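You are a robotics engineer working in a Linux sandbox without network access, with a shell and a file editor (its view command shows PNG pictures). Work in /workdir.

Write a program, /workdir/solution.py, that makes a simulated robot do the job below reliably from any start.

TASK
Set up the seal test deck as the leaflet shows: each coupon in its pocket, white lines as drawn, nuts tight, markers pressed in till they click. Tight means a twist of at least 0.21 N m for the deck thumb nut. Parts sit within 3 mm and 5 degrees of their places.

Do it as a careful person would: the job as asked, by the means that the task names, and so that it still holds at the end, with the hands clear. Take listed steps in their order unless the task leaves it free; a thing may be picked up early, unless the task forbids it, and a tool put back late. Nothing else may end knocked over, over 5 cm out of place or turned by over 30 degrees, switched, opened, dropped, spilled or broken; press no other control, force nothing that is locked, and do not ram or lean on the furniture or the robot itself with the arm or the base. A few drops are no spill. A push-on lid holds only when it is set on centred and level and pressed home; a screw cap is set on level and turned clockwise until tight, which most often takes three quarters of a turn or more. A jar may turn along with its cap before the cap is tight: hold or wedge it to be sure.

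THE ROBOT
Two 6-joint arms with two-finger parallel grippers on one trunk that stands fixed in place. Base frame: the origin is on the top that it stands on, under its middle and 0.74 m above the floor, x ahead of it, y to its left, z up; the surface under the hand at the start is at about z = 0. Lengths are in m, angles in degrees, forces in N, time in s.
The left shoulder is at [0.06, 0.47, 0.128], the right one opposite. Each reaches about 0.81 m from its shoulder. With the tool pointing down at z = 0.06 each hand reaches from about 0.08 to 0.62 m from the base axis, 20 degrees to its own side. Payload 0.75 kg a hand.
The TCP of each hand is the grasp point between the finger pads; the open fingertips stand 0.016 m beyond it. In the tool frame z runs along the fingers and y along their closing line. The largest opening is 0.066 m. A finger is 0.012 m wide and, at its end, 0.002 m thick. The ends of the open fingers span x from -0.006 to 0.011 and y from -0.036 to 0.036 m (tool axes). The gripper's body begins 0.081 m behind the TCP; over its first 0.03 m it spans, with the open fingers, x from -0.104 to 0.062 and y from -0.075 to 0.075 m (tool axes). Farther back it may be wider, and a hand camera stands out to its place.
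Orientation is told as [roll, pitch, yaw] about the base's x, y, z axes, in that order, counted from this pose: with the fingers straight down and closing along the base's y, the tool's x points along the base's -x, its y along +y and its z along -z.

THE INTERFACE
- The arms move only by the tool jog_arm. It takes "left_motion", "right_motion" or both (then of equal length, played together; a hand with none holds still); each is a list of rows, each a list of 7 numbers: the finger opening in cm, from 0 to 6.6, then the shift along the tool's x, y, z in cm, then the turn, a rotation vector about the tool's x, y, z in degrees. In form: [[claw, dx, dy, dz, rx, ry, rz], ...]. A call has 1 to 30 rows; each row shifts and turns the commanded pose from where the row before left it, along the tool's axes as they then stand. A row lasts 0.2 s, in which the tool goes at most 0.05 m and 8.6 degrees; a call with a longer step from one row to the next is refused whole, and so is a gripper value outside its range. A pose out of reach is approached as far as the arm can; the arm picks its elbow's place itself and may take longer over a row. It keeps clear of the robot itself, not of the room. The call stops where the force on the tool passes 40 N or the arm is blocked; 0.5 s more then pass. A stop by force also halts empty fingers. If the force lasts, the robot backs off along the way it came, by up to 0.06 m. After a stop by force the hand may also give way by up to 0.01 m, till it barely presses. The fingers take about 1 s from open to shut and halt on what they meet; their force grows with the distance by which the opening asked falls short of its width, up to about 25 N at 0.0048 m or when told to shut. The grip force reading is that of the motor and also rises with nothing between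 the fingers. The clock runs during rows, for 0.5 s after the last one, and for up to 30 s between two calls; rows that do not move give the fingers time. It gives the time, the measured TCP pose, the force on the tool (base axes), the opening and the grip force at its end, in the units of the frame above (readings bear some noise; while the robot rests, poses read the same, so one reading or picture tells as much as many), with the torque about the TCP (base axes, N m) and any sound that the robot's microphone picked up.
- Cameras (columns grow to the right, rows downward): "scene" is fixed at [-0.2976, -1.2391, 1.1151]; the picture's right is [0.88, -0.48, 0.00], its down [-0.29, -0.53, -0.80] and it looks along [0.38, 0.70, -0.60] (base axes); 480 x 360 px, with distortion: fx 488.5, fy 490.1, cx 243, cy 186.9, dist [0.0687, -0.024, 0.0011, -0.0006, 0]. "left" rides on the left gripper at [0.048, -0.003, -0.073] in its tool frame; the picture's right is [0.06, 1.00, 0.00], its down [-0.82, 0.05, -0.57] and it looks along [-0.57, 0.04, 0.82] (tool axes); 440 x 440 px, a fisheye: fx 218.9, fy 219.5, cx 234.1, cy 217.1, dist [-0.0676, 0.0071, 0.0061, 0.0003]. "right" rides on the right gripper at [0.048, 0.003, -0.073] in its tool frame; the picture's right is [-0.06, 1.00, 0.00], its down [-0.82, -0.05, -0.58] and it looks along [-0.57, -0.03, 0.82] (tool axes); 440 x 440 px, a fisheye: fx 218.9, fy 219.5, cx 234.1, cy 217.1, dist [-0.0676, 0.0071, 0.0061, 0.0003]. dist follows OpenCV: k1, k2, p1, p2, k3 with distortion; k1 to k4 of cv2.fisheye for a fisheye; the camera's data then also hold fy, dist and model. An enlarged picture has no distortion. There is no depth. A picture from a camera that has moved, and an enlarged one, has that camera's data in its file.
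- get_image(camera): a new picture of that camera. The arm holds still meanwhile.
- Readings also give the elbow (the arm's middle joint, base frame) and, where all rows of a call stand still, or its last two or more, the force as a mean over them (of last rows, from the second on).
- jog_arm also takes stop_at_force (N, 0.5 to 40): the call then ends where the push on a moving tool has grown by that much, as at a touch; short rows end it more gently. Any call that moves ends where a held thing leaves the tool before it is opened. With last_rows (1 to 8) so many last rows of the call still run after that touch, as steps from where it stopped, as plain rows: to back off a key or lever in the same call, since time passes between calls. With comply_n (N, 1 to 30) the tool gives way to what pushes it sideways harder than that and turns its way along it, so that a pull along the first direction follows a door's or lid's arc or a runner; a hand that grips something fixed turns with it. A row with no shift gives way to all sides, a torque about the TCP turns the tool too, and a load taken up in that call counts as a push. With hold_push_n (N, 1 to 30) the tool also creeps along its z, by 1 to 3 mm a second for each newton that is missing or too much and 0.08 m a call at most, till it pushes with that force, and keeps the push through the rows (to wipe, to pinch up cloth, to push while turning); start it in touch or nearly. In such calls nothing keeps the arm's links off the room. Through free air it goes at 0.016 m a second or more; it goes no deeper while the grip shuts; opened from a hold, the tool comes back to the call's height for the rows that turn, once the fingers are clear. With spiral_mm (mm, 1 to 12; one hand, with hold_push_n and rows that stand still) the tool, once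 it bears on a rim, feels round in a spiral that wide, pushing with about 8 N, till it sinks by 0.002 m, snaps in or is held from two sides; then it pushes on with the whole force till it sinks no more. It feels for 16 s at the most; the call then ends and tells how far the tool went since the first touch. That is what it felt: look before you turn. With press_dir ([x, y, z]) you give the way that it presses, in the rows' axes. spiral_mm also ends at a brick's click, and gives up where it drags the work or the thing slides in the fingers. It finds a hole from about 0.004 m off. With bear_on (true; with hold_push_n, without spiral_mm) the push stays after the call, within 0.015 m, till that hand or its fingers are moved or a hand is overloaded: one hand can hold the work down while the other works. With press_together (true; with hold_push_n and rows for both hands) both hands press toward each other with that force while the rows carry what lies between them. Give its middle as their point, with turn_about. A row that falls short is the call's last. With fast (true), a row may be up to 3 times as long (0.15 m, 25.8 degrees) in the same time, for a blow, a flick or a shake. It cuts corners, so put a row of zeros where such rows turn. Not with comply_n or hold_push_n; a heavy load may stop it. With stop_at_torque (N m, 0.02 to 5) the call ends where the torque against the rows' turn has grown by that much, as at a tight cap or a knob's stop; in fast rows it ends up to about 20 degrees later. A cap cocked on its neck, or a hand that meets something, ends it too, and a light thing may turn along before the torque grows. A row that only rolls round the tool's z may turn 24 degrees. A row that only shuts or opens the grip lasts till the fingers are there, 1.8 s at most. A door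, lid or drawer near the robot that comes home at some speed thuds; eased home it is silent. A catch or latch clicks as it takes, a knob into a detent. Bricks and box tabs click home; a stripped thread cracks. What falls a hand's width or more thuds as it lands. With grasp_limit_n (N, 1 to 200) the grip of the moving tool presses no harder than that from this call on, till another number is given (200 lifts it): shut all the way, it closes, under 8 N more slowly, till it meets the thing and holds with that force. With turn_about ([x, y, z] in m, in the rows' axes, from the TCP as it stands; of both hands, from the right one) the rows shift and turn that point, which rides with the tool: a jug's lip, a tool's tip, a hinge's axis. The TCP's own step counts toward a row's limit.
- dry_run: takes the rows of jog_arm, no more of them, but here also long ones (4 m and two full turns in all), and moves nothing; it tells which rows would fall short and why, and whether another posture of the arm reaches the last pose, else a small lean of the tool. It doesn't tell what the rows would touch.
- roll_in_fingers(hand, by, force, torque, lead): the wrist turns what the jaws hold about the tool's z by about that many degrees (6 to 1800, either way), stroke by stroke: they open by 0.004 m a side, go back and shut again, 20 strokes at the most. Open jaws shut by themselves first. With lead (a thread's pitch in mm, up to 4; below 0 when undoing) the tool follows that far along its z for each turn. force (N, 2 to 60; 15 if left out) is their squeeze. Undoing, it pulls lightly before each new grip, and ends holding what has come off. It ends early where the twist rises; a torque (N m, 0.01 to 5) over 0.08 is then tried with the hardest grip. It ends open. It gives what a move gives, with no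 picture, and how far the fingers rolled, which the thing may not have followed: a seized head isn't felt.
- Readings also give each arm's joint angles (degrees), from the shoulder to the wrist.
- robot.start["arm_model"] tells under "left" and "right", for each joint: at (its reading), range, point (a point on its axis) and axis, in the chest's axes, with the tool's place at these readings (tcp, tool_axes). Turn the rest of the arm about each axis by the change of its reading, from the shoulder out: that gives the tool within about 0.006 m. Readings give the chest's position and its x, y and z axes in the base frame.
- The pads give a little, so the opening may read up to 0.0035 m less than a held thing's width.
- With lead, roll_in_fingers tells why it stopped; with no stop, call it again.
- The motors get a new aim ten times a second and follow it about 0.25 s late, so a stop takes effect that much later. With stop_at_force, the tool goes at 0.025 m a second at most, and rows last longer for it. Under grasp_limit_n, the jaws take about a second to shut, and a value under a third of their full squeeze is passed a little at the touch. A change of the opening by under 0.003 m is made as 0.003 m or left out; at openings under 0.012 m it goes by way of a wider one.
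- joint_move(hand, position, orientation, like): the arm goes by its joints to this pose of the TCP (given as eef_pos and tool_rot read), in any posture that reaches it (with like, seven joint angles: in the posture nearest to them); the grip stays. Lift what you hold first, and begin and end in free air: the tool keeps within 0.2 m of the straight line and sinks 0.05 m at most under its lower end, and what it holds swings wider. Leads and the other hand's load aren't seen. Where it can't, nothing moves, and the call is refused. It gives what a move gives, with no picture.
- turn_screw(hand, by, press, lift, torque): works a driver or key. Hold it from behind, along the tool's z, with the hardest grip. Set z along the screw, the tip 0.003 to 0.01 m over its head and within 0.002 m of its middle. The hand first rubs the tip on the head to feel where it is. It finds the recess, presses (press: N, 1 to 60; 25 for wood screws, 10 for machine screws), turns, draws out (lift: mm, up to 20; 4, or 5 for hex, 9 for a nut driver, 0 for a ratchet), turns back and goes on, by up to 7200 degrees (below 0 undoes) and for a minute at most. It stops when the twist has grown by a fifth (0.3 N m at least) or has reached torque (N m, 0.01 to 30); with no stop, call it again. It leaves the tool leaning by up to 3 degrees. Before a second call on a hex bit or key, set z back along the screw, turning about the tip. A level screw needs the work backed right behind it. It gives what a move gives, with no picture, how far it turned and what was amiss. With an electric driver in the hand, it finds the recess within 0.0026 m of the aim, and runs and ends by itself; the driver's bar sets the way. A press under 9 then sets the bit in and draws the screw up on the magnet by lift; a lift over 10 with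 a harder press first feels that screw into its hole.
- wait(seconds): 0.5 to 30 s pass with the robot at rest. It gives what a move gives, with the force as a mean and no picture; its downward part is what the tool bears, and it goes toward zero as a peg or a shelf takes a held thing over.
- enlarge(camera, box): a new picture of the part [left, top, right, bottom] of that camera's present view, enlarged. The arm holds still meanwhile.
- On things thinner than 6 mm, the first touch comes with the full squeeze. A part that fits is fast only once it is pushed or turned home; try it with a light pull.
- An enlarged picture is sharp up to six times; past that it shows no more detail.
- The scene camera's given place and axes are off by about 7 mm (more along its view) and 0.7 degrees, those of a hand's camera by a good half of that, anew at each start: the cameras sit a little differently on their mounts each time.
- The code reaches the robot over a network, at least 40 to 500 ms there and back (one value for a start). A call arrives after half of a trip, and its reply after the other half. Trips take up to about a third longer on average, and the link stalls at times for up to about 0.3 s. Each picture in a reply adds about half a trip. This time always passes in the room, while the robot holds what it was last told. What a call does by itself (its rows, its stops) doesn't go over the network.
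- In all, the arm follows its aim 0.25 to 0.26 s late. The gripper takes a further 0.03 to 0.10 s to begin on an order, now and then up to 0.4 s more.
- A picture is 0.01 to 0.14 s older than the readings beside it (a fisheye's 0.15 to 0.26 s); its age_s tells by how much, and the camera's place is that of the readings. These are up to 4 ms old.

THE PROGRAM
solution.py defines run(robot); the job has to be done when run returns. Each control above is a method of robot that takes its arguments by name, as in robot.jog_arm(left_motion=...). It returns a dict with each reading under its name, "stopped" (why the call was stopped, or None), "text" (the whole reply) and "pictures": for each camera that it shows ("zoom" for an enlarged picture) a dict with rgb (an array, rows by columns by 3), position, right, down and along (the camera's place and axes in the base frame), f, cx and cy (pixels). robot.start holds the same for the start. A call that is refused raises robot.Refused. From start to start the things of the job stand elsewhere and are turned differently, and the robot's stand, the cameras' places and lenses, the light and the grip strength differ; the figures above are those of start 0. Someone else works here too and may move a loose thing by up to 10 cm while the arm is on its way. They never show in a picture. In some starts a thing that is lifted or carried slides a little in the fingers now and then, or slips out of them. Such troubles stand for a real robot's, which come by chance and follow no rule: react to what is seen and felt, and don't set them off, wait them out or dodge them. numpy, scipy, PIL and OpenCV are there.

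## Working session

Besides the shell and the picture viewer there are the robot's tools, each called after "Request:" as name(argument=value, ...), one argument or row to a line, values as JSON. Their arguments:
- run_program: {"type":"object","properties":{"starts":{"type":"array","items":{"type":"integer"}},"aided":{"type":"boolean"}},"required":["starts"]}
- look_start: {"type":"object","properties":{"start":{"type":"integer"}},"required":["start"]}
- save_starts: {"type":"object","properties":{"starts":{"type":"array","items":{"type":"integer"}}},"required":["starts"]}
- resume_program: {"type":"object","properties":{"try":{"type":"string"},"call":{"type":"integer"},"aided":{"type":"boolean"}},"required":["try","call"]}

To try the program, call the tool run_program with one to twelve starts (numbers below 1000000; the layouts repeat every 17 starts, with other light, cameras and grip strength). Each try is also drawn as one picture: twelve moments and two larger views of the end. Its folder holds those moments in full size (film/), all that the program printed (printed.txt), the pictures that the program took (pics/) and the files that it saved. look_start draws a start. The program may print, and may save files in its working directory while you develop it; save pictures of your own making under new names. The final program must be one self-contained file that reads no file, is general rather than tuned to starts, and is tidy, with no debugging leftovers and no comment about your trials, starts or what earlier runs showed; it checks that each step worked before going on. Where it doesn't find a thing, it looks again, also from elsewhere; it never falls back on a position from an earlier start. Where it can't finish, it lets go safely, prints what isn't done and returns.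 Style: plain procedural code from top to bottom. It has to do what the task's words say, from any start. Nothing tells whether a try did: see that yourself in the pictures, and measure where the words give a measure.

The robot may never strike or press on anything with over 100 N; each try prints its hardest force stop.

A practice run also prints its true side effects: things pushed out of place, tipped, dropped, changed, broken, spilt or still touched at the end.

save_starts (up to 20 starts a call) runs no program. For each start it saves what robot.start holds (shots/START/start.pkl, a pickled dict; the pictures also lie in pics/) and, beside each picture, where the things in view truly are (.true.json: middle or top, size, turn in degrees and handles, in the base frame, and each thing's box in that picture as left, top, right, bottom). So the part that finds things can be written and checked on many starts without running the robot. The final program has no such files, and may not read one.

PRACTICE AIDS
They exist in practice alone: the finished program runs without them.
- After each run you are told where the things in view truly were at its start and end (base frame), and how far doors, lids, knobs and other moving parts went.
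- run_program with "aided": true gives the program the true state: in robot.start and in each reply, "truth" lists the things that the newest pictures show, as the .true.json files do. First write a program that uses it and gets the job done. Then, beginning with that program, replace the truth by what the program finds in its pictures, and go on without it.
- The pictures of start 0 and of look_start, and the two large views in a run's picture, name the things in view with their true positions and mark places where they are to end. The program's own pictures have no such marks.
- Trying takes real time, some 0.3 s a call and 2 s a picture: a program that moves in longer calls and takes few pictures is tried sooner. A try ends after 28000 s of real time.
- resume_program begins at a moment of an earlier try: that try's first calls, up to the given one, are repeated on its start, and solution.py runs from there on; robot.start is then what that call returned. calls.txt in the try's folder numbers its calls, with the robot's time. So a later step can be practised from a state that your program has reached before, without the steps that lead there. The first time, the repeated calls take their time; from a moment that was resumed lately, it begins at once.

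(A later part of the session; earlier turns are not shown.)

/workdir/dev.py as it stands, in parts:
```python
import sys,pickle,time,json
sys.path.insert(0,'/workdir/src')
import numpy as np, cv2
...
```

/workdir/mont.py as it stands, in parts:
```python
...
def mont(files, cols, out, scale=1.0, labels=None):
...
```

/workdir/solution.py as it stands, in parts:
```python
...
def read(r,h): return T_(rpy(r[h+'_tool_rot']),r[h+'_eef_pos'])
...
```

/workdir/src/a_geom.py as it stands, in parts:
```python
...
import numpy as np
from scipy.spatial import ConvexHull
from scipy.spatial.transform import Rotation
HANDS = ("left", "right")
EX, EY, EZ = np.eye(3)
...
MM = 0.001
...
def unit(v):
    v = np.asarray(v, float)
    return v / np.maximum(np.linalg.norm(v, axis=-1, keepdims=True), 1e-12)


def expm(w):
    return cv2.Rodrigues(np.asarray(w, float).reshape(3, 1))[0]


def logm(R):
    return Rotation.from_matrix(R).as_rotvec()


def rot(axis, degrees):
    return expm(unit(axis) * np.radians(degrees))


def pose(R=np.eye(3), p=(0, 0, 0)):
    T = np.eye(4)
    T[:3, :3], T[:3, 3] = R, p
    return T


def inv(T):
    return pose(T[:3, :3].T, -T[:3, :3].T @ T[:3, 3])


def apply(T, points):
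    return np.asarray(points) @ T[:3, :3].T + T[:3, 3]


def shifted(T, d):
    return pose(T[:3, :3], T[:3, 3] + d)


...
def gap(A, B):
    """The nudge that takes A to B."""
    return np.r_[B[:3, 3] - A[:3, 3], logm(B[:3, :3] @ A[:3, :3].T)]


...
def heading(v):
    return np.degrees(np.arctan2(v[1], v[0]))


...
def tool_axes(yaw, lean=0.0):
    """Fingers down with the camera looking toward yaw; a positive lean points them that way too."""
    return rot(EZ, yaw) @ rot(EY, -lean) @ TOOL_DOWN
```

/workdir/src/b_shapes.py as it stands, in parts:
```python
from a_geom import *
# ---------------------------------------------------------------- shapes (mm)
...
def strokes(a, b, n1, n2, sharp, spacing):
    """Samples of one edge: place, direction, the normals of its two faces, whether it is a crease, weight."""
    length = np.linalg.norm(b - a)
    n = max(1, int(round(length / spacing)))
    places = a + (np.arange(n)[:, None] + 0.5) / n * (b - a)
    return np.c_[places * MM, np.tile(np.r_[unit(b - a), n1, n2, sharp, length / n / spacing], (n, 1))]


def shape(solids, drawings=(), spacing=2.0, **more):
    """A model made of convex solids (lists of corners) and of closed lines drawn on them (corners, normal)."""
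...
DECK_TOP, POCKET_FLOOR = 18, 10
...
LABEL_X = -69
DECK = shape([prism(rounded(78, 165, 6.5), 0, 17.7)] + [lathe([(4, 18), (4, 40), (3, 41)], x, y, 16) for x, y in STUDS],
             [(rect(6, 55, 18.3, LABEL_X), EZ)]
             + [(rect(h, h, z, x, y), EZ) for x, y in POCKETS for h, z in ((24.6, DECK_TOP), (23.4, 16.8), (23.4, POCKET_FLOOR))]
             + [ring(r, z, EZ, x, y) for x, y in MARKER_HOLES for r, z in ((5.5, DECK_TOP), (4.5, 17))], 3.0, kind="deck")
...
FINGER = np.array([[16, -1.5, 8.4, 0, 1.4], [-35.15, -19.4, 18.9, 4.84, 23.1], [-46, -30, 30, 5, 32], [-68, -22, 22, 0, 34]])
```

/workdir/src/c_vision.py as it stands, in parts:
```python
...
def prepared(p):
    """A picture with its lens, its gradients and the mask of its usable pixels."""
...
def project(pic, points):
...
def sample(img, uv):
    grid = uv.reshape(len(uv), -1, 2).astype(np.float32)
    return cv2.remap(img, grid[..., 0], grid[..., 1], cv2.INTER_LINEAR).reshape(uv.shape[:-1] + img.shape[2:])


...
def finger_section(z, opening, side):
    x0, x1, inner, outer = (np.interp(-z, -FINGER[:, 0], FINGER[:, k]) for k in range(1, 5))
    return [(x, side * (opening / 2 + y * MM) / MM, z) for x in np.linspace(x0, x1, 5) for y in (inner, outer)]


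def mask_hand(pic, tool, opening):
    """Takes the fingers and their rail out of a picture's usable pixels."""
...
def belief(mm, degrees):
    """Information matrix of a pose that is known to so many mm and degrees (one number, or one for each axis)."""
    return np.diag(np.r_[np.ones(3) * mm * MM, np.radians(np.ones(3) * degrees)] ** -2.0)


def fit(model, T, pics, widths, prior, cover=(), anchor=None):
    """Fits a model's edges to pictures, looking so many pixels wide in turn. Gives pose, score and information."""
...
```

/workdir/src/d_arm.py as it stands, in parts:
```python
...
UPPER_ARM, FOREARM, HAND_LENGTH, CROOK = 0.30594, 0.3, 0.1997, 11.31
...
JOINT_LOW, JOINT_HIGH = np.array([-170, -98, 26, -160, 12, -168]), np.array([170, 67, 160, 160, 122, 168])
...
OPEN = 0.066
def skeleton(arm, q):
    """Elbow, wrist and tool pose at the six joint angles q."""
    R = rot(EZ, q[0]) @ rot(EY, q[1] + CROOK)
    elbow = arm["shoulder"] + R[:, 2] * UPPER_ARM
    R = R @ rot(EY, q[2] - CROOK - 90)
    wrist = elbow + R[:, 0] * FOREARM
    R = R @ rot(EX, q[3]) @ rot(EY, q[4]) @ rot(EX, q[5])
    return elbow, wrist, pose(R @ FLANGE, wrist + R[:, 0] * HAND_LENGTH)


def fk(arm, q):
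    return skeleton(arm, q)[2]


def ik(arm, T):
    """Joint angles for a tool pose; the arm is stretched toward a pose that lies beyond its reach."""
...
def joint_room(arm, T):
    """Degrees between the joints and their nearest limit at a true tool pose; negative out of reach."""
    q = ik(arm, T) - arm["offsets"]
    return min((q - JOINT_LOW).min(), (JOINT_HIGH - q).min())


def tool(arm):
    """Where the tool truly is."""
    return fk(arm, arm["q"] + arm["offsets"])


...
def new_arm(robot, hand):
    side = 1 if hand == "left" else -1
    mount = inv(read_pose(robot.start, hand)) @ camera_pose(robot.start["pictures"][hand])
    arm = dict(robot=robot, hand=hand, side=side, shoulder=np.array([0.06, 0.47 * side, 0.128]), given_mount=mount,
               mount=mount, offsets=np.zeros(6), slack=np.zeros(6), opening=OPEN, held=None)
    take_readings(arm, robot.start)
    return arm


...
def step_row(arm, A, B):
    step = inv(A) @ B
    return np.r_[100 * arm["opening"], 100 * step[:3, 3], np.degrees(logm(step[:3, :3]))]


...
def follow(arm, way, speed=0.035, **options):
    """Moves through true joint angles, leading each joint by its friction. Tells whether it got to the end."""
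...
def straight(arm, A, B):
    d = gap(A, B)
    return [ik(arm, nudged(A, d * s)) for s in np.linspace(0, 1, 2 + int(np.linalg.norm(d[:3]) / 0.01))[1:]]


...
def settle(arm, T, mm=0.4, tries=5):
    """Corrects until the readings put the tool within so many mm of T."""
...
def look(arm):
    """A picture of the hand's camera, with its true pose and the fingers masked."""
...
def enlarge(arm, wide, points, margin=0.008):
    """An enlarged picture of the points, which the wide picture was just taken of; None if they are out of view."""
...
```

```bash
cd /workdir && cat > src/z_dev.py <<'E'
from a_geom import *
import pickle, time
DEV = dict(n=0, calls=0, t=0.0, rec=[], f=None, t0=time.time(), quiet=False)
def log(*a, level=1):
    if DEV["quiet"]: return
    if DEV["f"] is None: DEV["f"] = open("log.txt", "w")
    print("[%d %.0fs p%d]" % (DEV["calls"], DEV["t"], DEV["n"]), *a, file=DEV["f"], flush=True)
def remarks(reply):
    return [l for l in reply["text"].split("\n") if not l.startswith(("t:", "left_", "right_", "chest"))]
def keep(kind, **k):
    if DEV["quiet"]: return
    with open("rec.pkl", "ab") as f: pickle.dump(dict(kind=kind, n=DEV["n"], call=DEV["calls"], **k), f)
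def tag(pic, arm):
    keep("pic", id=pic["id"], hand=arm["hand"], T=pic["T"], q=pic["q"], tool=tool(arm), width=arm["width"], f=pic["f"], c=pic["c"], k=pic["k"])
def seen(name, T, pics, score):
    keep("seen", name=name, T=T, ids=[p["id"] for p in pics], score=score)
class Spy:
    def __init__(self, robot):
        self.r, self.start, self.Refused = robot, robot.start, robot.Refused
    def __getattr__(self, name):
        def call(**k):
            reply = getattr(self.r, name)(**k)
            DEV["calls"] += 1
            DEV["t"] = reply.get("t", DEV["t"])
            for p in (reply.get("pictures") or {}).values():
                DEV["n"] += 1
                p["id"] = DEV["n"]
            if name not in ("get_image", "enlarge"):
                keep("call", name=name, args=k, reply={a: b for a, b in reply.items() if a != "pictures"})
                if name != "dry_run" and remarks(reply): log("   >", name, remarks(reply))
            elif reply.get("truth"): keep("truth", truth=reply["truth"])
            return reply
        return call
E
cat > src/e_ways.py <<'E'
from d_arm import *
# ---------------------------------------------------------------- free ways

def lattice(x, y, z, spacing=14):
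    """Points on the faces of a box given by its three spans."""
    grid = np.array(np.meshgrid(*[np.linspace(a, b, 2 + int((b - a) / spacing)) for a, b in (x, y, z)])).reshape(3, -1).T
    return grid[((grid == grid.min(0)) | (grid == grid.max(0))).any(1)] * MM


HAND_BODY = np.vstack([lattice((-21, 21), (-75, 75), (-100, -68), 20), lattice((30, 62), (-16, 16), (-100, -72)),
                       lattice((-104, -30), (-35, 35), (-145, -95), 20), lattice((-35, 35), (-40, 40), (-190, -110), 30)])
FINGER_POINTS = np.array([p for z in (16, 13, 9, 5, 0, -6, -12, -19, -27, -35, -46, -57) for p in finger_section(z, 0, 1)]) * MM


def block(T, corners):
    """An obstacle: the box round the corners of a thing at pose T, as the way into its frame and its half sizes."""
    low, high = corners.min(0), corners.max(0)
    return np.c_[inv(T @ pose(p=(low + high) / 2))[:3], (high - low) / 2]


def distances(points, radii, blocks):
    """For each obstacle, its distance from the nearest of some balls."""
    blocks = np.array(blocks, np.float32)
    d = np.abs(blocks[:, :, :3] @ points.T.astype(np.float32) + blocks[:, :, 3:4]) - blocks[:, :, 4:]
    return (np.sqrt((d.clip(0) ** 2).sum(1)) + d.max(1).clip(None, 0) - radii).min(1)


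def clearances(arm, q, opening, blocks, load=np.zeros((0, 3))):
    """For each obstacle, the room that the arm has at joint angles q, with a load given in the tool frame."""
    elbow, wrist, T = skeleton(arm, q)
    finger = FINGER_POINTS + EY * opening / 2
    points = np.vstack([apply(T, np.vstack([finger, finger * [1, -1, 1], load, HAND_BODY])), np.linspace(wrist, elbow, 8)])
    radii = np.repeat([0, 0.008, 0.045], [2 * len(finger) + len(load), len(HAND_BODY), 8])
    return distances(points, radii, blocks)


def raised(arm, T, height):
    """Joint angles that put the tool at least so high over T, drawn in where the arm's reach ends."""
    T = shifted(T, EZ * max(0, height - T[2, 3]))
    reach = T[:3, 3] - T[:3, 2] * HAND_LENGTH - arm["shoulder"]
    T = shifted(T, -unit(reach * [1, 1, 0]) * 1.3 * max(0, np.linalg.norm(reach) - 0.598))
    return np.clip(ik(arm, T), JOINT_LOW + arm["offsets"], JOINT_HIGH + arm["offsets"])


def travel(arm, T, blocks):
    """Takes the tool up, across and down to T, as low as leaves room. Tells whether it arrived."""
    load = np.zeros((0, 3)) if arm["held"] is None else apply(arm["held"]["in_tool"], arm["held"]["model"]["edges"][::12, :3])
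    for _ in range(3):
        here = tool(arm)
        ends = np.minimum(*[clearances(arm, ik(arm, P), arm["width"], blocks, load) for P in (here, T)])
        for height in np.arange(min(here[2, 3], T[2, 3]), 0.3, 0.02):
            a, b = raised(arm, here, height), raised(arm, T, height)
            across = np.linspace(a, b, 3 + int(np.abs(b - a).max() / 4))
            wanted = np.minimum(0.025, ends - 0.002) if np.abs(b - a).max() < 8 else 0.025
            if all((clearances(arm, q, arm["width"], blocks, load) > wanted).all() for q in across):
                break
        way = straight(arm, here, fk(arm, a)) + [b] + straight(arm, fk(arm, b), T)
        if follow(arm, way, 0.04 if arm["held"] is None else 0.03):
            return True
        follow(arm, [raised(arm, tool(arm), tool(arm)[2, 3] + 0.04)], 0.02)
    return False


def parking(arm):
    return pose(tool_axes(0), [0.3, 0.47 * arm["side"], 0.24])


def viewpoints(arm, target, distance, blocks, yaws, leans=(0, 15, -15, 30, -30)):
    """Tool poses that show the target just below the fingertips, in reach and with room, the nearest first."""
    sight = rot(EY, -12) @ EZ
    found = []
    for yaw in yaws:
        for lean in leans:
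            R = tool_axes(yaw, lean)
            T = pose(R, target - R @ (arm["mount"][:3, 3] + sight * distance))
            if within_reach(arm, T, 4) and clearances(arm, ik(arm, T), OPEN, blocks).min() > 0.02:
                found.append((np.abs(ik(arm, T) - arm["q"]).max() + 3 * abs(lean), T))
    return [T for _, T in sorted(found, key=lambda item: item[0])]


def within_reach(arm, T, margin=0):
    return joint_room(arm, T) > margin
E
cat > src/f_calib.py <<'E'
from e_ways import *
# ---------------------------------------------------------------- the deck, and the arms' errors

GRID = 0.003
GRID_CORNER = np.array([-0.05, -0.81])
GRID_POINTS = np.stack(np.meshgrid(np.arange(270), np.arange(540), indexing="ij"), -1) * GRID + GRID_CORNER

# Views of the deck for the left hand, mirrored for the right one: place of the tool, yaw, lean.
DECK_VIEWS = [((0.34, 0.10, 0.19), 0, -10), ((0.29, 0.08, 0.14), 25, 20), ((0.36, 0.13, 0.17), 75, -25),
              ((0.33, 0.15, 0.13), -45, 15), ((0.38, 0.20, 0.15), -90, 25), ((0.40, 0.12, 0.19), -110, -15),
              ((0.41, 0.11, 0.16), -160, 10)]


def from_above(pic, image, z):
    """An image of the picture's size laid out on the table's grid at height z, and where it is seen."""
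    points = np.dstack([GRID_POINTS, np.full(GRID_POINTS.shape[:2], z)])
    uv = project(pic, points)
    steep = np.linalg.norm(points - pic["T"][:3, 3], axis=2) < 2.2 * (pic["T"][2, 3] - z)
    return sample(image, uv), (sample(pic["free"], uv) > 0) & steep


def strips(value, valid, length, width, count):
    """The likeliest places of a strip that stands out from both its sides on the table's grid, as flat poses."""
    found, size = [], 640
    piece, flank = int(length / 4 / GRID), int(round(width / GRID)) + 1
    for yaw in range(0, 180, 5):
        M = cv2.getRotationMatrix2D((value.shape[1] / 2, value.shape[0] / 2), yaw, 1)
        M[:, 2] += (size - value.shape[1]) / 2, (size - value.shape[0]) / 2
        total, weight = (cv2.blur(cv2.warpAffine(a.astype(np.float32), M, (size, size)), (piece, max(2, flank - 2)))
                         for a in (value * valid, valid))
        mean = total / (weight + 1e-3)
        sides = np.maximum(*[np.roll(np.where(weight > 0.3, mean, -9), s * flank, 0) for s in (1, -1)])
        contrast = np.where((weight > 0.3) & (sides > -9), mean - sides, 0)
        pieces = np.array([np.roll(contrast, int(k * piece), 1) for k in (-1.5, -0.5, 0.5, 1.5)])
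        score = pieces.min(0) + 0.5 * pieces.mean(0)
        for _ in range(2):
            _, best, _, (u, v) = cv2.minMaxLoc(score)
            column, row = cv2.invertAffineTransform(M) @ [u, v, 1]
            found.append((best, pose(rot(EZ, 90 - yaw), np.r_[np.array([row, column]) * GRID + GRID_CORNER, 0])))
            cv2.circle(score, (u, v), piece, 0, -1)
    distinct = []
    for _, T in sorted(found, key=lambda item: -item[0]):
        if all(np.linalg.norm(T[:3, 3] - other[:3, 3]) > 2 * width for other in distinct):
            distinct.append(T)
    return distinct[:count]


def find_deck(pic, cover=()):
    """The deck's pose in a wide picture, from its red label. Gives pose and score."""
    r, g, b = np.log(pic["rgb"].astype(np.float32) + 8).transpose(2, 0, 1)
    value, valid = from_above(pic, (r - g - np.abs(g - b)).clip(-0.1, 0.6), DECK_TOP * MM)
    fits = []
    for label in strips(value, valid, 0.11, 0.012, 2):
        for turn in (90, -90):
            T = label @ pose(rot(EZ, turn)) @ pose(p=-EX * LABEL_X * MM)
            fits.append(fit(DECK, T, [pic], (8, 5, 3, 1.5), belief(15, 4), cover)[:2])
    T = max(fits, key=lambda item: item[1])[0]
    fits = [fit(DECK, T @ pose(rot(axis, 3)), [pic], (5, 3, 2, 1.5, 1), belief(15, 4), cover)[:2] for axis in (EX, -EX, EY, -EY)]
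    return max(fits, key=lambda item: item[1])


def measure_mount(arm, pics):
    """Where the camera truly sits on the hand, from the outline of the open fingers."""
    to_camera, edges = inv(arm["given_mount"]), []
    for side in (1, -1):
        (_, x0, x1, inner, outer), (z, a0, a1, far_inner, far_outer) = FINGER[:2]
        corners = np.array([(x0, inner, 16), (x1, inner, 16), (x1, outer, 16), (a0, far_inner, z), (a1, far_outer, z)])
        corners[:, 1] = side * (corners[:, 1] + arm["width"] / MM / 2)
        c = apply(to_camera, corners * MM) / MM
        for a, b, share in ((c[0], c[3], 0.9), (c[0], c[1], 0.9), (c[2], c[4], 0.6)):
            edges.append(strokes(a + 0.05 * (b - a), a + share * (b - a), -EZ, -EZ, True, 1.0))
    fingers = dict(edges=np.vstack(edges), planes=[])
    plain = [dict(pic, T=np.eye(4), free=np.ones_like(pic["free"])) for pic in pics]
    fits = [fit(fingers, pose(p=np.array([x, y, 0]) * MM), plain, (8, 5, 3, 2, 1, 0.7), belief(4, 0.2), anchor=np.eye(4))
            for x in (-4, 0, 4) for y in (-4, 0, 4)]
    T, score, H = max(fits, key=lambda item: item[1])
    log("mount", arm["hand"], np.round(T[:3, 3] / MM, 1), np.round(np.degrees(logm(T[:3, :3])), 2), round(score, 2))  #DEV
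    return inv(T), H


def solve_errors(arms, sights, mounts, deck):
    """Joint offsets, camera mounts and the deck's place that best explain the deck as seen in all views."""
    def unpacked(x):
        flat = pose(rot(EZ, x[2]), [x[0] * MM, x[1] * MM, 0])
        return flat, {hand: (x[k:k + 6], pose(expm(np.radians(x[k + 9:k + 12])), x[k + 6:k + 9] * MM)) for hand, k in zip(HANDS, (3, 15))}

    def misses(x):
        flat, errors = unpacked(x)
        out = []
        for hand, (offsets, nudge) in errors.items():
            measured, H = mounts[hand]
            out += [offsets / 3, 0.5 * np.linalg.cholesky(H).T @ gap(measured, nudge)]
        for hand, q, in_camera in sights:
            offsets, nudge = errors[hand]
            deck_seen = fk(arms[hand], q + offsets) @ arms[hand]["given_mount"] @ nudge @ in_camera
            out.append(gap(flat, deck_seen) / np.repeat([0.0015, 0.007], 3))
        return np.concatenate(out)

    x = np.r_[deck[:2, 3] / MM, heading(deck[:3, 0]), np.zeros(24)]
    for loss in ("soft_l1", "cauchy"):
        x = least_squares(misses, x, loss=loss, f_scale=1.5, max_nfev=15).x
    deck, errors = unpacked(x)
    for hand, (offsets, nudge) in errors.items():
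        arms[hand].update(offsets=offsets, mount=arms[hand]["given_mount"] @ nudge)
    log("solved", np.round(x, 1).tolist(), "misses", np.round(np.linalg.norm(misses(x)[24:].reshape(-1, 6), axis=1), 1).tolist())  #DEV
    return deck
E
sed -i 's/^from scipy.spatial import ConvexHull/from scipy.optimize import least_squares\nfrom scipy.spatial import ConvexHull/' src/a_geom.py
sed -i 's/^from a_geom import \*/from z_dev import */' src/b_shapes.py
cat > build.py <<'E'
import sys,re
final='--final' in sys.argv
args=[a for a in sys.argv[1:] if a!='--final']
out=[]
for f in args[1:]:
    if final and f=='z_dev': continue
    t=open('/workdir/src/'+f+'.py').read()
    t=re.sub(r'^from [a-z]_\w+ import \*\n','',t,flags=re.M)
    if final: t=re.sub(r'^.*#DEV\n','',t,flags=re.M)
    out.append(t.strip('\n')+'\n')
open('/workdir/'+args[0],'w').write('\n\n'.join(out))
E
cat > cov.py <<'E'
from dev import *
import f_calib as F, z_dev
from f_calib import *
z_dev.tool=tool; DEV['quiet']=True
class R: start=pickle.load(open('shots/0/start.pkl','rb'))
arms={h:new_arm(R,h) for h in HANDS}
V=[((0.43,0.42,0.22),0,5),((0.45,0.27,0.22),20,10),((0.30,0.40,0.22),0,-15),((0.27,0.22,0.22),-20,-10),((0.21,0.22,0.22),-120,0),((0.32,0.38,0.22),-160,10),((0.38,0.40,0.22),90,5),((0.40,0.32,0.22),-90,-10)]
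ims=[]
for h in HANDS:
    arm=arms[h]; s=arm['side']; tot=0
    for p,yaw,lean in DECK_VIEWS+V:
        T=pose(tool_axes(s*yaw,lean),np.array(p)*[1,s,1]); print(h,p,yaw,lean,np.round(ik(arm,T)),round(joint_room(arm,T)))
        pic=prepared(R.start['pictures'][h]); pic['T']=T@arm['mount']; mask_hand(pic,T,0.066)
        v=from_above(pic,pic['free'],0.02)[1]&(np.linalg.norm(GRID_POINTS-pic['T'][:2,3],axis=2)<0.27)
        tot=tot+v
    ims.append(cv2.applyColorMap((np.minimum(tot,6)*42).astype(np.uint8),cv2.COLORMAP_JET)[::-1,::-1].copy())
    for x in (0.1,0.3,0.5,0.65):
        for y in np.arange(-0.6,0.61,0.2): cv2.circle(ims[-1],(int(539-(y+0.81)/GRID),int(269-(x+0.05)/GRID)),2,(255,255,255),-1)
pic=prepared(R.start['pictures']['left']); mask_hand(pic,tool(arms['left']),0.066)
ims.append(cv2.rotate((pic['rgb'][:,:,::-1]*(0.5+0.5*pic['free'][...,None])+60*(1-pic['free'][...,None])*np.array([1,0,0])).astype(np.uint8),1))
mont(ims,3,'v/a.png')
E
python3 cov.py
```

```text
left (0.34, 0.1, 0.19) 0 -10 [-50.  26.  61.  -8.  99. -50.] 23
left (0.29, 0.08, 0.14) 25 20 [-68.  20.  82.  20.  80. -97.] 42
left (0.36, 0.13, 0.17) 75 -25 [ -39.   12.   90.  -24.   70. -107.] 52
left (0.33, 0.15, 0.13) -45 15 [-51.   5. 105.   2.  56.  -6.] 44
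left (0.38, 0.2, 0.15) -90 25 [-30.   5. 103. -25.  61.  70.] 49
left (0.4, 0.12, 0.19) -110 -15 [-51.  33.  50.  13. 105.  61.] 17
left (0.41, 0.11, 0.16) -160 10 [-42.  34.  53.  -9.  97. 117.] 25
left (0.43, 0.42, 0.22) 0 5 [-8. -1. 93.  1. 83. -8.] 39
left (0.45, 0.27, 0.22) 20 10 [-31.  11.  78.   8.  85. -51.] 37
left (0.3, 0.4, 0.22) 0 -15 [-13. -11. 105.  -4. 101. -14.] 21
left (0.27, 0.22, 0.22) -20 -10 [-47.  -1.  93.  -5.  97. -27.] 25
left (0.21, 0.22, 0.22) -120 0 [-59. -13. 106.   0.  87.  61.] 35
left (0.32, 0.38, 0.22) -160 10 [-15. -11. 104.  -6.  95. 145.] 23
left (0.38, 0.4, 0.22) 90 5 [ -15.   -5.   98.    5.   89. -105.] 33
left (0.4, 0.32, 0.22) -90 -10 [-29.   5.  86.   9.  94.  62.] 28
right (0.34, 0.1, 0.19) 0 -10 [50. 26. 61.  8. 99. 50.] 23
right (0.29, 0.08, 0.14) 25 20 [ 68.  20.  82. -20.  80.  97.] 42
right (0.36, 0.13, 0.17) 75 -25 [ 39.  12.  90.  24.  70. 107.] 52
right (0.33, 0.15, 0.13) -45 15 [ 51.   5. 105.  -2.  56.   6.] 44
right (0.38, 0.2, 0.15) -90 25 [ 30.   5. 103.  25.  61. -70.] 49
right (0.4, 0.12, 0.19) -110 -15 [ 51.  33.  50. -13. 105. -61.] 17
right (0.41, 0.11, 0.16) -160 10 [  42.   34.   53.    9.   97. -117.] 25
right (0.43, 0.42, 0.22) 0 5 [ 8. -1. 93. -1. 83.  8.] 39
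right (0.45, 0.27, 0.22) 20 10 [31. 11. 78. -8. 85. 51.] 37
right (0.3, 0.4, 0.22) 0 -15 [ 13. -11. 105.   4. 101.  14.] 21
right (0.27, 0.22, 0.22) -20 -10 [47. -1. 93.  5. 97. 27.] 25
right (0.21, 0.22, 0.22) -120 0 [ 59. -13. 106.   0.  87. -61.] 35
right (0.32, 0.38, 0.22) -160 10 [  15.  -11.  104.    6.   95. -145.] 23
right (0.38, 0.4, 0.22) 90 5 [ 15.  -5.  98.  -5.  89. 105.] 33
right (0.4, 0.32, 0.22) -90 -10 [ 29.   5.  86.  -9.  94. -62.] 28
```

View /workdir/v/a.png

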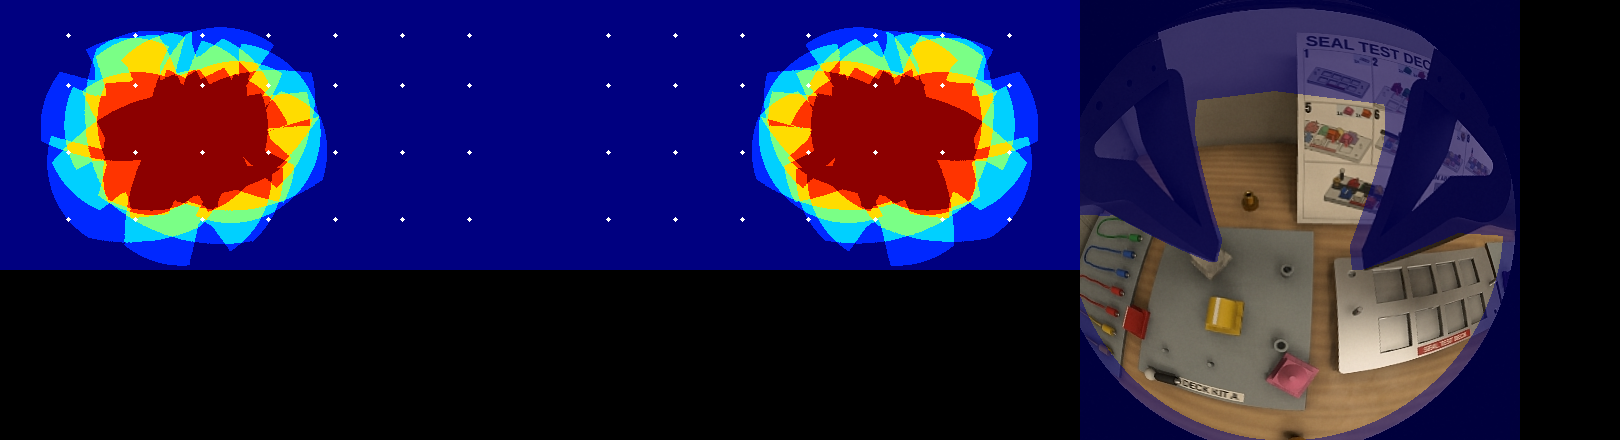

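```bash
cd /workdir && cat > src/x_collect.py <<'E'
from f_calib import *
SURVEY_VIEWS=[((0.27,0.22,0.22),-20,-10),((0.21,0.22,0.22),-120,0),((0.32,0.38,0.22),-160,10),((0.40,0.32,0.22),-90,-10),((0.45,0.27,0.22),20,10),((0.38,0.40,0.22),90,5),((0.43,0.42,0.22),0,5),((0.30,0.40,0.22),0,-15)]
ROOM = [block(np.eye(4), b * MM) for b in (box(900, 900, -100, 0), box(60, 60, 0, 600), box(125, 125, 0, 60, 40, 470), box(125, 125, 0, 60, 40, -470))]
UNSEEN = [block(np.eye(4), b * MM) for b in (box(900, 900, 0, 75), box(170, 200, 0, 120, 360, -570))] + [block(pose(rot(EY, 20), [0.52, 0, 0]), box(100, 340, 0, 285, 100) * MM)]
def run(robot):
    robot = Spy(robot)
    keep("start", start={k: v for k, v in robot.start.items() if k != "pictures"})
    arms = {h: new_arm(robot, h) for h in HANDS}
    blocks = ROOM + UNSEEN
    for h in HANDS: travel(arms[h], parking(arms[h]), blocks)
    pics = {h: [] for h in HANDS}
    mounts, sights, deck = {}, [], None
    for h in HANDS:
        arm = arms[h]
        for p, yaw, lean in DECK_VIEWS:
            T = pose(tool_axes(arm["side"] * yaw, lean), np.array(p) * [1, arm["side"], 1])
            travel(arm, T, blocks)
            log("at", np.round(gap(tool(arm), T) * np.repeat([1000, 57.3], 3), 1))
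            pics[h].append(look(arm))
            if len(pics[h]) in (2, 4):
                pics[h].append(enlarge(arm, pics[h][-1], apply(tool(arm), box(5, 40, -10, 16) * MM)))
        mounts[h] = measure_mount(arm, pics[h])
        for pic in pics[h]:
            if pic["k"] is not None:
                T, score = find_deck(pic)
                seen("deck", T, [pic], score)
                log("deck", round(score, 2), np.round(T[:3, 3], 3), np.round(np.degrees(logm(T[:3, :3])), 1))
                if score > 0.35: sights.append((h, pic["q"], inv(pic["T"]) @ T)); deck = T
        travel(arm, parking(arm), blocks)
    deck = solve_errors(arms, sights, mounts, deck)
    keep("calib", deck=deck, sights=sights, mounts=mounts, arms={h: {k: v for k, v in arms[h].items() if k != "robot"} for h in HANDS})
    rng = np.random.default_rng(int(robot.start["pictures"]["left"]["rgb"].sum()))
    for h in HANDS:
        arm = arms[h]
        for p, yaw, lean in SURVEY_VIEWS:
            travel(arm, pose(tool_axes(arm["side"] * yaw, lean), np.array(p) * [1, arm["side"], 1]), blocks)
            keep("mark", what="survey"); look(arm)
        if h == "left":
            travel(arm, pose(tool_axes(-35, 35), [0.37, 0.05, 0.16]), blocks)
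            wide = look(arm)
            keep("mark", what="leaflet")
            enlarge(arm, wide, np.array([[0.53, deck[1, 3] + y, z] for y in (0.04, -0.24) for z in (0.0, 0.1)]))
        things = {}
        for line in iter_rec():
            if line["kind"] == "truth":
                for t in line["truth"]: things[t["name"], tuple(np.round(t["centre"], 2))] = t
        for t in sorted(things.values(), key=lambda t: t["centre"][0]):
            if t["name"].endswith(("coupon", "nut", "marker", "bar")) and t["centre"][1] * arm["side"] > 0:
                c = np.array(t["centre"])
                V = viewpoints(arm, c, 0.2 if "bar" not in t["name"] else 0.27, blocks, np.arange(0, 360, 30))
                if not V: log("no view", t["name"]); continue
                travel(arm, V[0], blocks)
                keep("mark", what="close", thing=t)
                enlarge(arm, look(arm), c + box(28, 28, -20, 20) * MM)
        travel(arm, parking(arm), blocks)
        settle(arm, parking(arm))
        for k in range(25):
            while True:
                a = rng.uniform(-120, 40) * arm["side"]; r = rng.uniform(0.1, 0.33)
                T = pose(tool_axes(rng.uniform(-180, 180), rng.uniform(-45, 45) * (rng.random() < 0.7)), arm["shoulder"] * [1, 1, 0] + [r * np.cos(np.radians(a)), r * np.sin(np.radians(a)), rng.uniform(0.02, 0.2)])
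                q = ik(arm, T)
                if joint_room(arm, T) > -12 and q[2] > 120: break
            way = [fk(arm, x) for x in np.linspace(arm["q"], q, 7)]
            try:
                r = robot.dry_run(**{h + "_motion": [[float(x) for x in step_row(arm, A, B)] for A, B in zip(way, way[1:])]})
                keep("dry", hand=h, q=q, T=T, way=np.linspace(arm["q"], q, 7), text=r["text"])
            except robot.Refused as e: log("refused", e)
    log("wall", time.time() - DEV["t0"])
def iter_rec():
    with open("rec.pkl", "rb") as f:
        while True:
            try: yield pickle.load(f)
            except EOFError: return
E
python3 build.py solution.py a_geom z_dev b_shapes c_vision d_arm e_ways f_calib x_collect && python3 -c "import solution"
```

```text
(no output)
```

Request:
run_program(
  starts=[17,25],
  aided=true,
)

```text
start 17: the program ran to its end; ended at 186 s after 172 calls; force stops 0; side effects: none; picture: runs/007_start17/film.png
truly, at the start (base frame, m): deck plate middle [0.38, -0.016, 0.021], turned -87.0 degrees; ramp coupon middle [0.318, 0.436, 0.025], turned -94.0 degrees; dome coupon middle [0.365, -0.339, 0.026], turned -90.0 degrees; barrel coupon middle [0.36, 0.289, 0.027], turned -90.0 degrees; step coupon middle [0.382, -0.251, 0.027], turned 75.0 degrees; groove coupon middle [0.3, -0.257, 0.026], turned 101.0 degrees; flat coupon middle [0.439, 0.325, 0.023], turned -32.0 degrees; ridge coupon middle [0.229, -0.269, 0.027], turned 170.0 degrees; cone coupon middle [0.291, 0.198, 0.027], turned 152.0 degrees; clamp bar middle [0.356, -0.414, 0.043], turned 0.0 degrees; deck thumb nut middle [0.551, 0.285, 0.014], turned 168.0 degrees; tracking marker middle [0.248, 0.367, 0.016], turned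 -156.0 degrees; deck thumb nut middle [0.187, 0.185, 0.014], turned -32.0 degrees; tracking marker middle [0.478, 0.386, 0.016], turned -50.0 degrees; coupon board middle [0.37, 0.299, 0.011], turned -90.0 degrees; clamp board middle [0.355, -0.329, 0.008], turned -90.0 degrees
truly, at the end (base frame, m): deck plate middle [0.38, -0.016, 0.021], turned -87.0 degrees; ramp coupon middle [0.318, 0.436, 0.025], turned -94.0 degrees; dome coupon middle [0.365, -0.339, 0.026], turned -90.0 degrees; barrel coupon middle [0.36, 0.289, 0.027], turned -90.0 degrees; step coupon middle [0.382, -0.251, 0.027], turned 75.0 degrees; groove coupon middle [0.3, -0.257, 0.026], turned 101.0 degrees; flat coupon middle [0.439, 0.325, 0.023], turned -32.0 degrees; ridge coupon middle [0.229, -0.269, 0.027], turned 170.0 degrees; cone coupon middle [0.291, 0.198, 0.027], turned 152.0 degrees; clamp bar middle [0.356, -0.414, 0.043], turned 0.0 degrees; deck thumb nut middle [0.551, 0.285, 0.014], turned 168.0 degrees; tracking marker middle [0.248, 0.367, 0.016], turned -156.0 degrees; deck thumb nut middle [0.187, 0.185, 0.014], turned -32.0 degrees; tracking marker middle [0.478, 0.386, 0.016], turned -50.0 degrees; red hose plug middle [0.354, 0.492, 0.015], turned -180.0 degrees; blue hose plug middle [0.388, 0.492, 0.015], turned -177.0 degrees

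start 25: the program ran to its end; ended at 190 s after 166 calls; force stops 0; side effects: none; picture: runs/007_start25/film.png
truly, at the start (base frame, m): deck plate middle [0.41, -0.015, 0.021], turned -89.0 degrees; ramp coupon middle [0.632, 0.286, 0.02], turned 133.0 degrees; dome coupon middle [0.362, -0.34, 0.026], turned -87.0 degrees; barrel coupon middle [0.36, 0.289, 0.027], turned -90.0 degrees; step coupon middle [0.437, -0.257, 0.027], turned -132.0 degrees; groove coupon middle [0.194, -0.27, 0.022], turned -29.0 degrees; flat coupon middle [0.327, 0.366, 0.023], turned -62.0 degrees; ridge coupon middle [0.455, -0.331, 0.027], turned -16.0 degrees; cone coupon middle [0.438, 0.36, 0.027], turned 153.0 degrees; clamp bar middle [0.356, -0.415, 0.043], turned 3.0 degrees; deck thumb nut middle [0.164, 0.365, 0.014], turned 70.0 degrees; tracking marker middle [0.562, 0.406, 0.011], turned -9.0 degrees; deck thumb nut middle [0.203, 0.202, 0.014], turned -54.0 degrees; tracking marker middle [0.25, 0.366, 0.016], turned 179.0 degrees; coupon board middle [0.37, 0.299, 0.011], turned -90.0 degrees; deck leaflet middle [0.614, 0.002, 0.133], turned -90.0 degrees
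truly, at the end (base frame, m): deck plate middle [0.41, -0.015, 0.021], turned -89.0 degrees; ramp coupon middle [0.632, 0.286, 0.02], turned 133.0 degrees; dome coupon middle [0.362, -0.34, 0.026], turned -87.0 degrees; barrel coupon middle [0.36, 0.289, 0.027], turned -90.0 degrees; step coupon middle [0.437, -0.257, 0.027], turned -132.0 degrees; groove coupon middle [0.194, -0.27, 0.022], turned -29.0 degrees; flat coupon middle [0.327, 0.366, 0.023], turned -62.0 degrees; ridge coupon middle [0.455, -0.331, 0.027], turned -16.0 degrees; cone coupon middle [0.438, 0.36, 0.027], turned 153.0 degrees; clamp bar middle [0.356, -0.415, 0.043], turned 3.0 degrees; deck thumb nut middle [0.164, 0.365, 0.014], turned 70.0 degrees; tracking marker middle [0.562, 0.406, 0.011], turned -9.0 degrees; deck thumb nut middle [0.203, 0.202, 0.014], turned -54.0 degrees; tracking marker middle [0.25, 0.366, 0.016], turned 179.0 degrees; yellow hose plug middle [0.343, 0.486, 0.015], turned 176.0 degrees; teal t-shirt middle [0.353, -0.587, 0.036], its own corners (two of the hem, then the upper outer ends) [[0.358, -0.666, 0.005], [0.349, -0.594, 0.005], [0.451, -0.538, 0.005], [0.276, -0.642, 0.005]], the middle of its top edge [0.376, -0.503, 0.009], 20% lying open
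```

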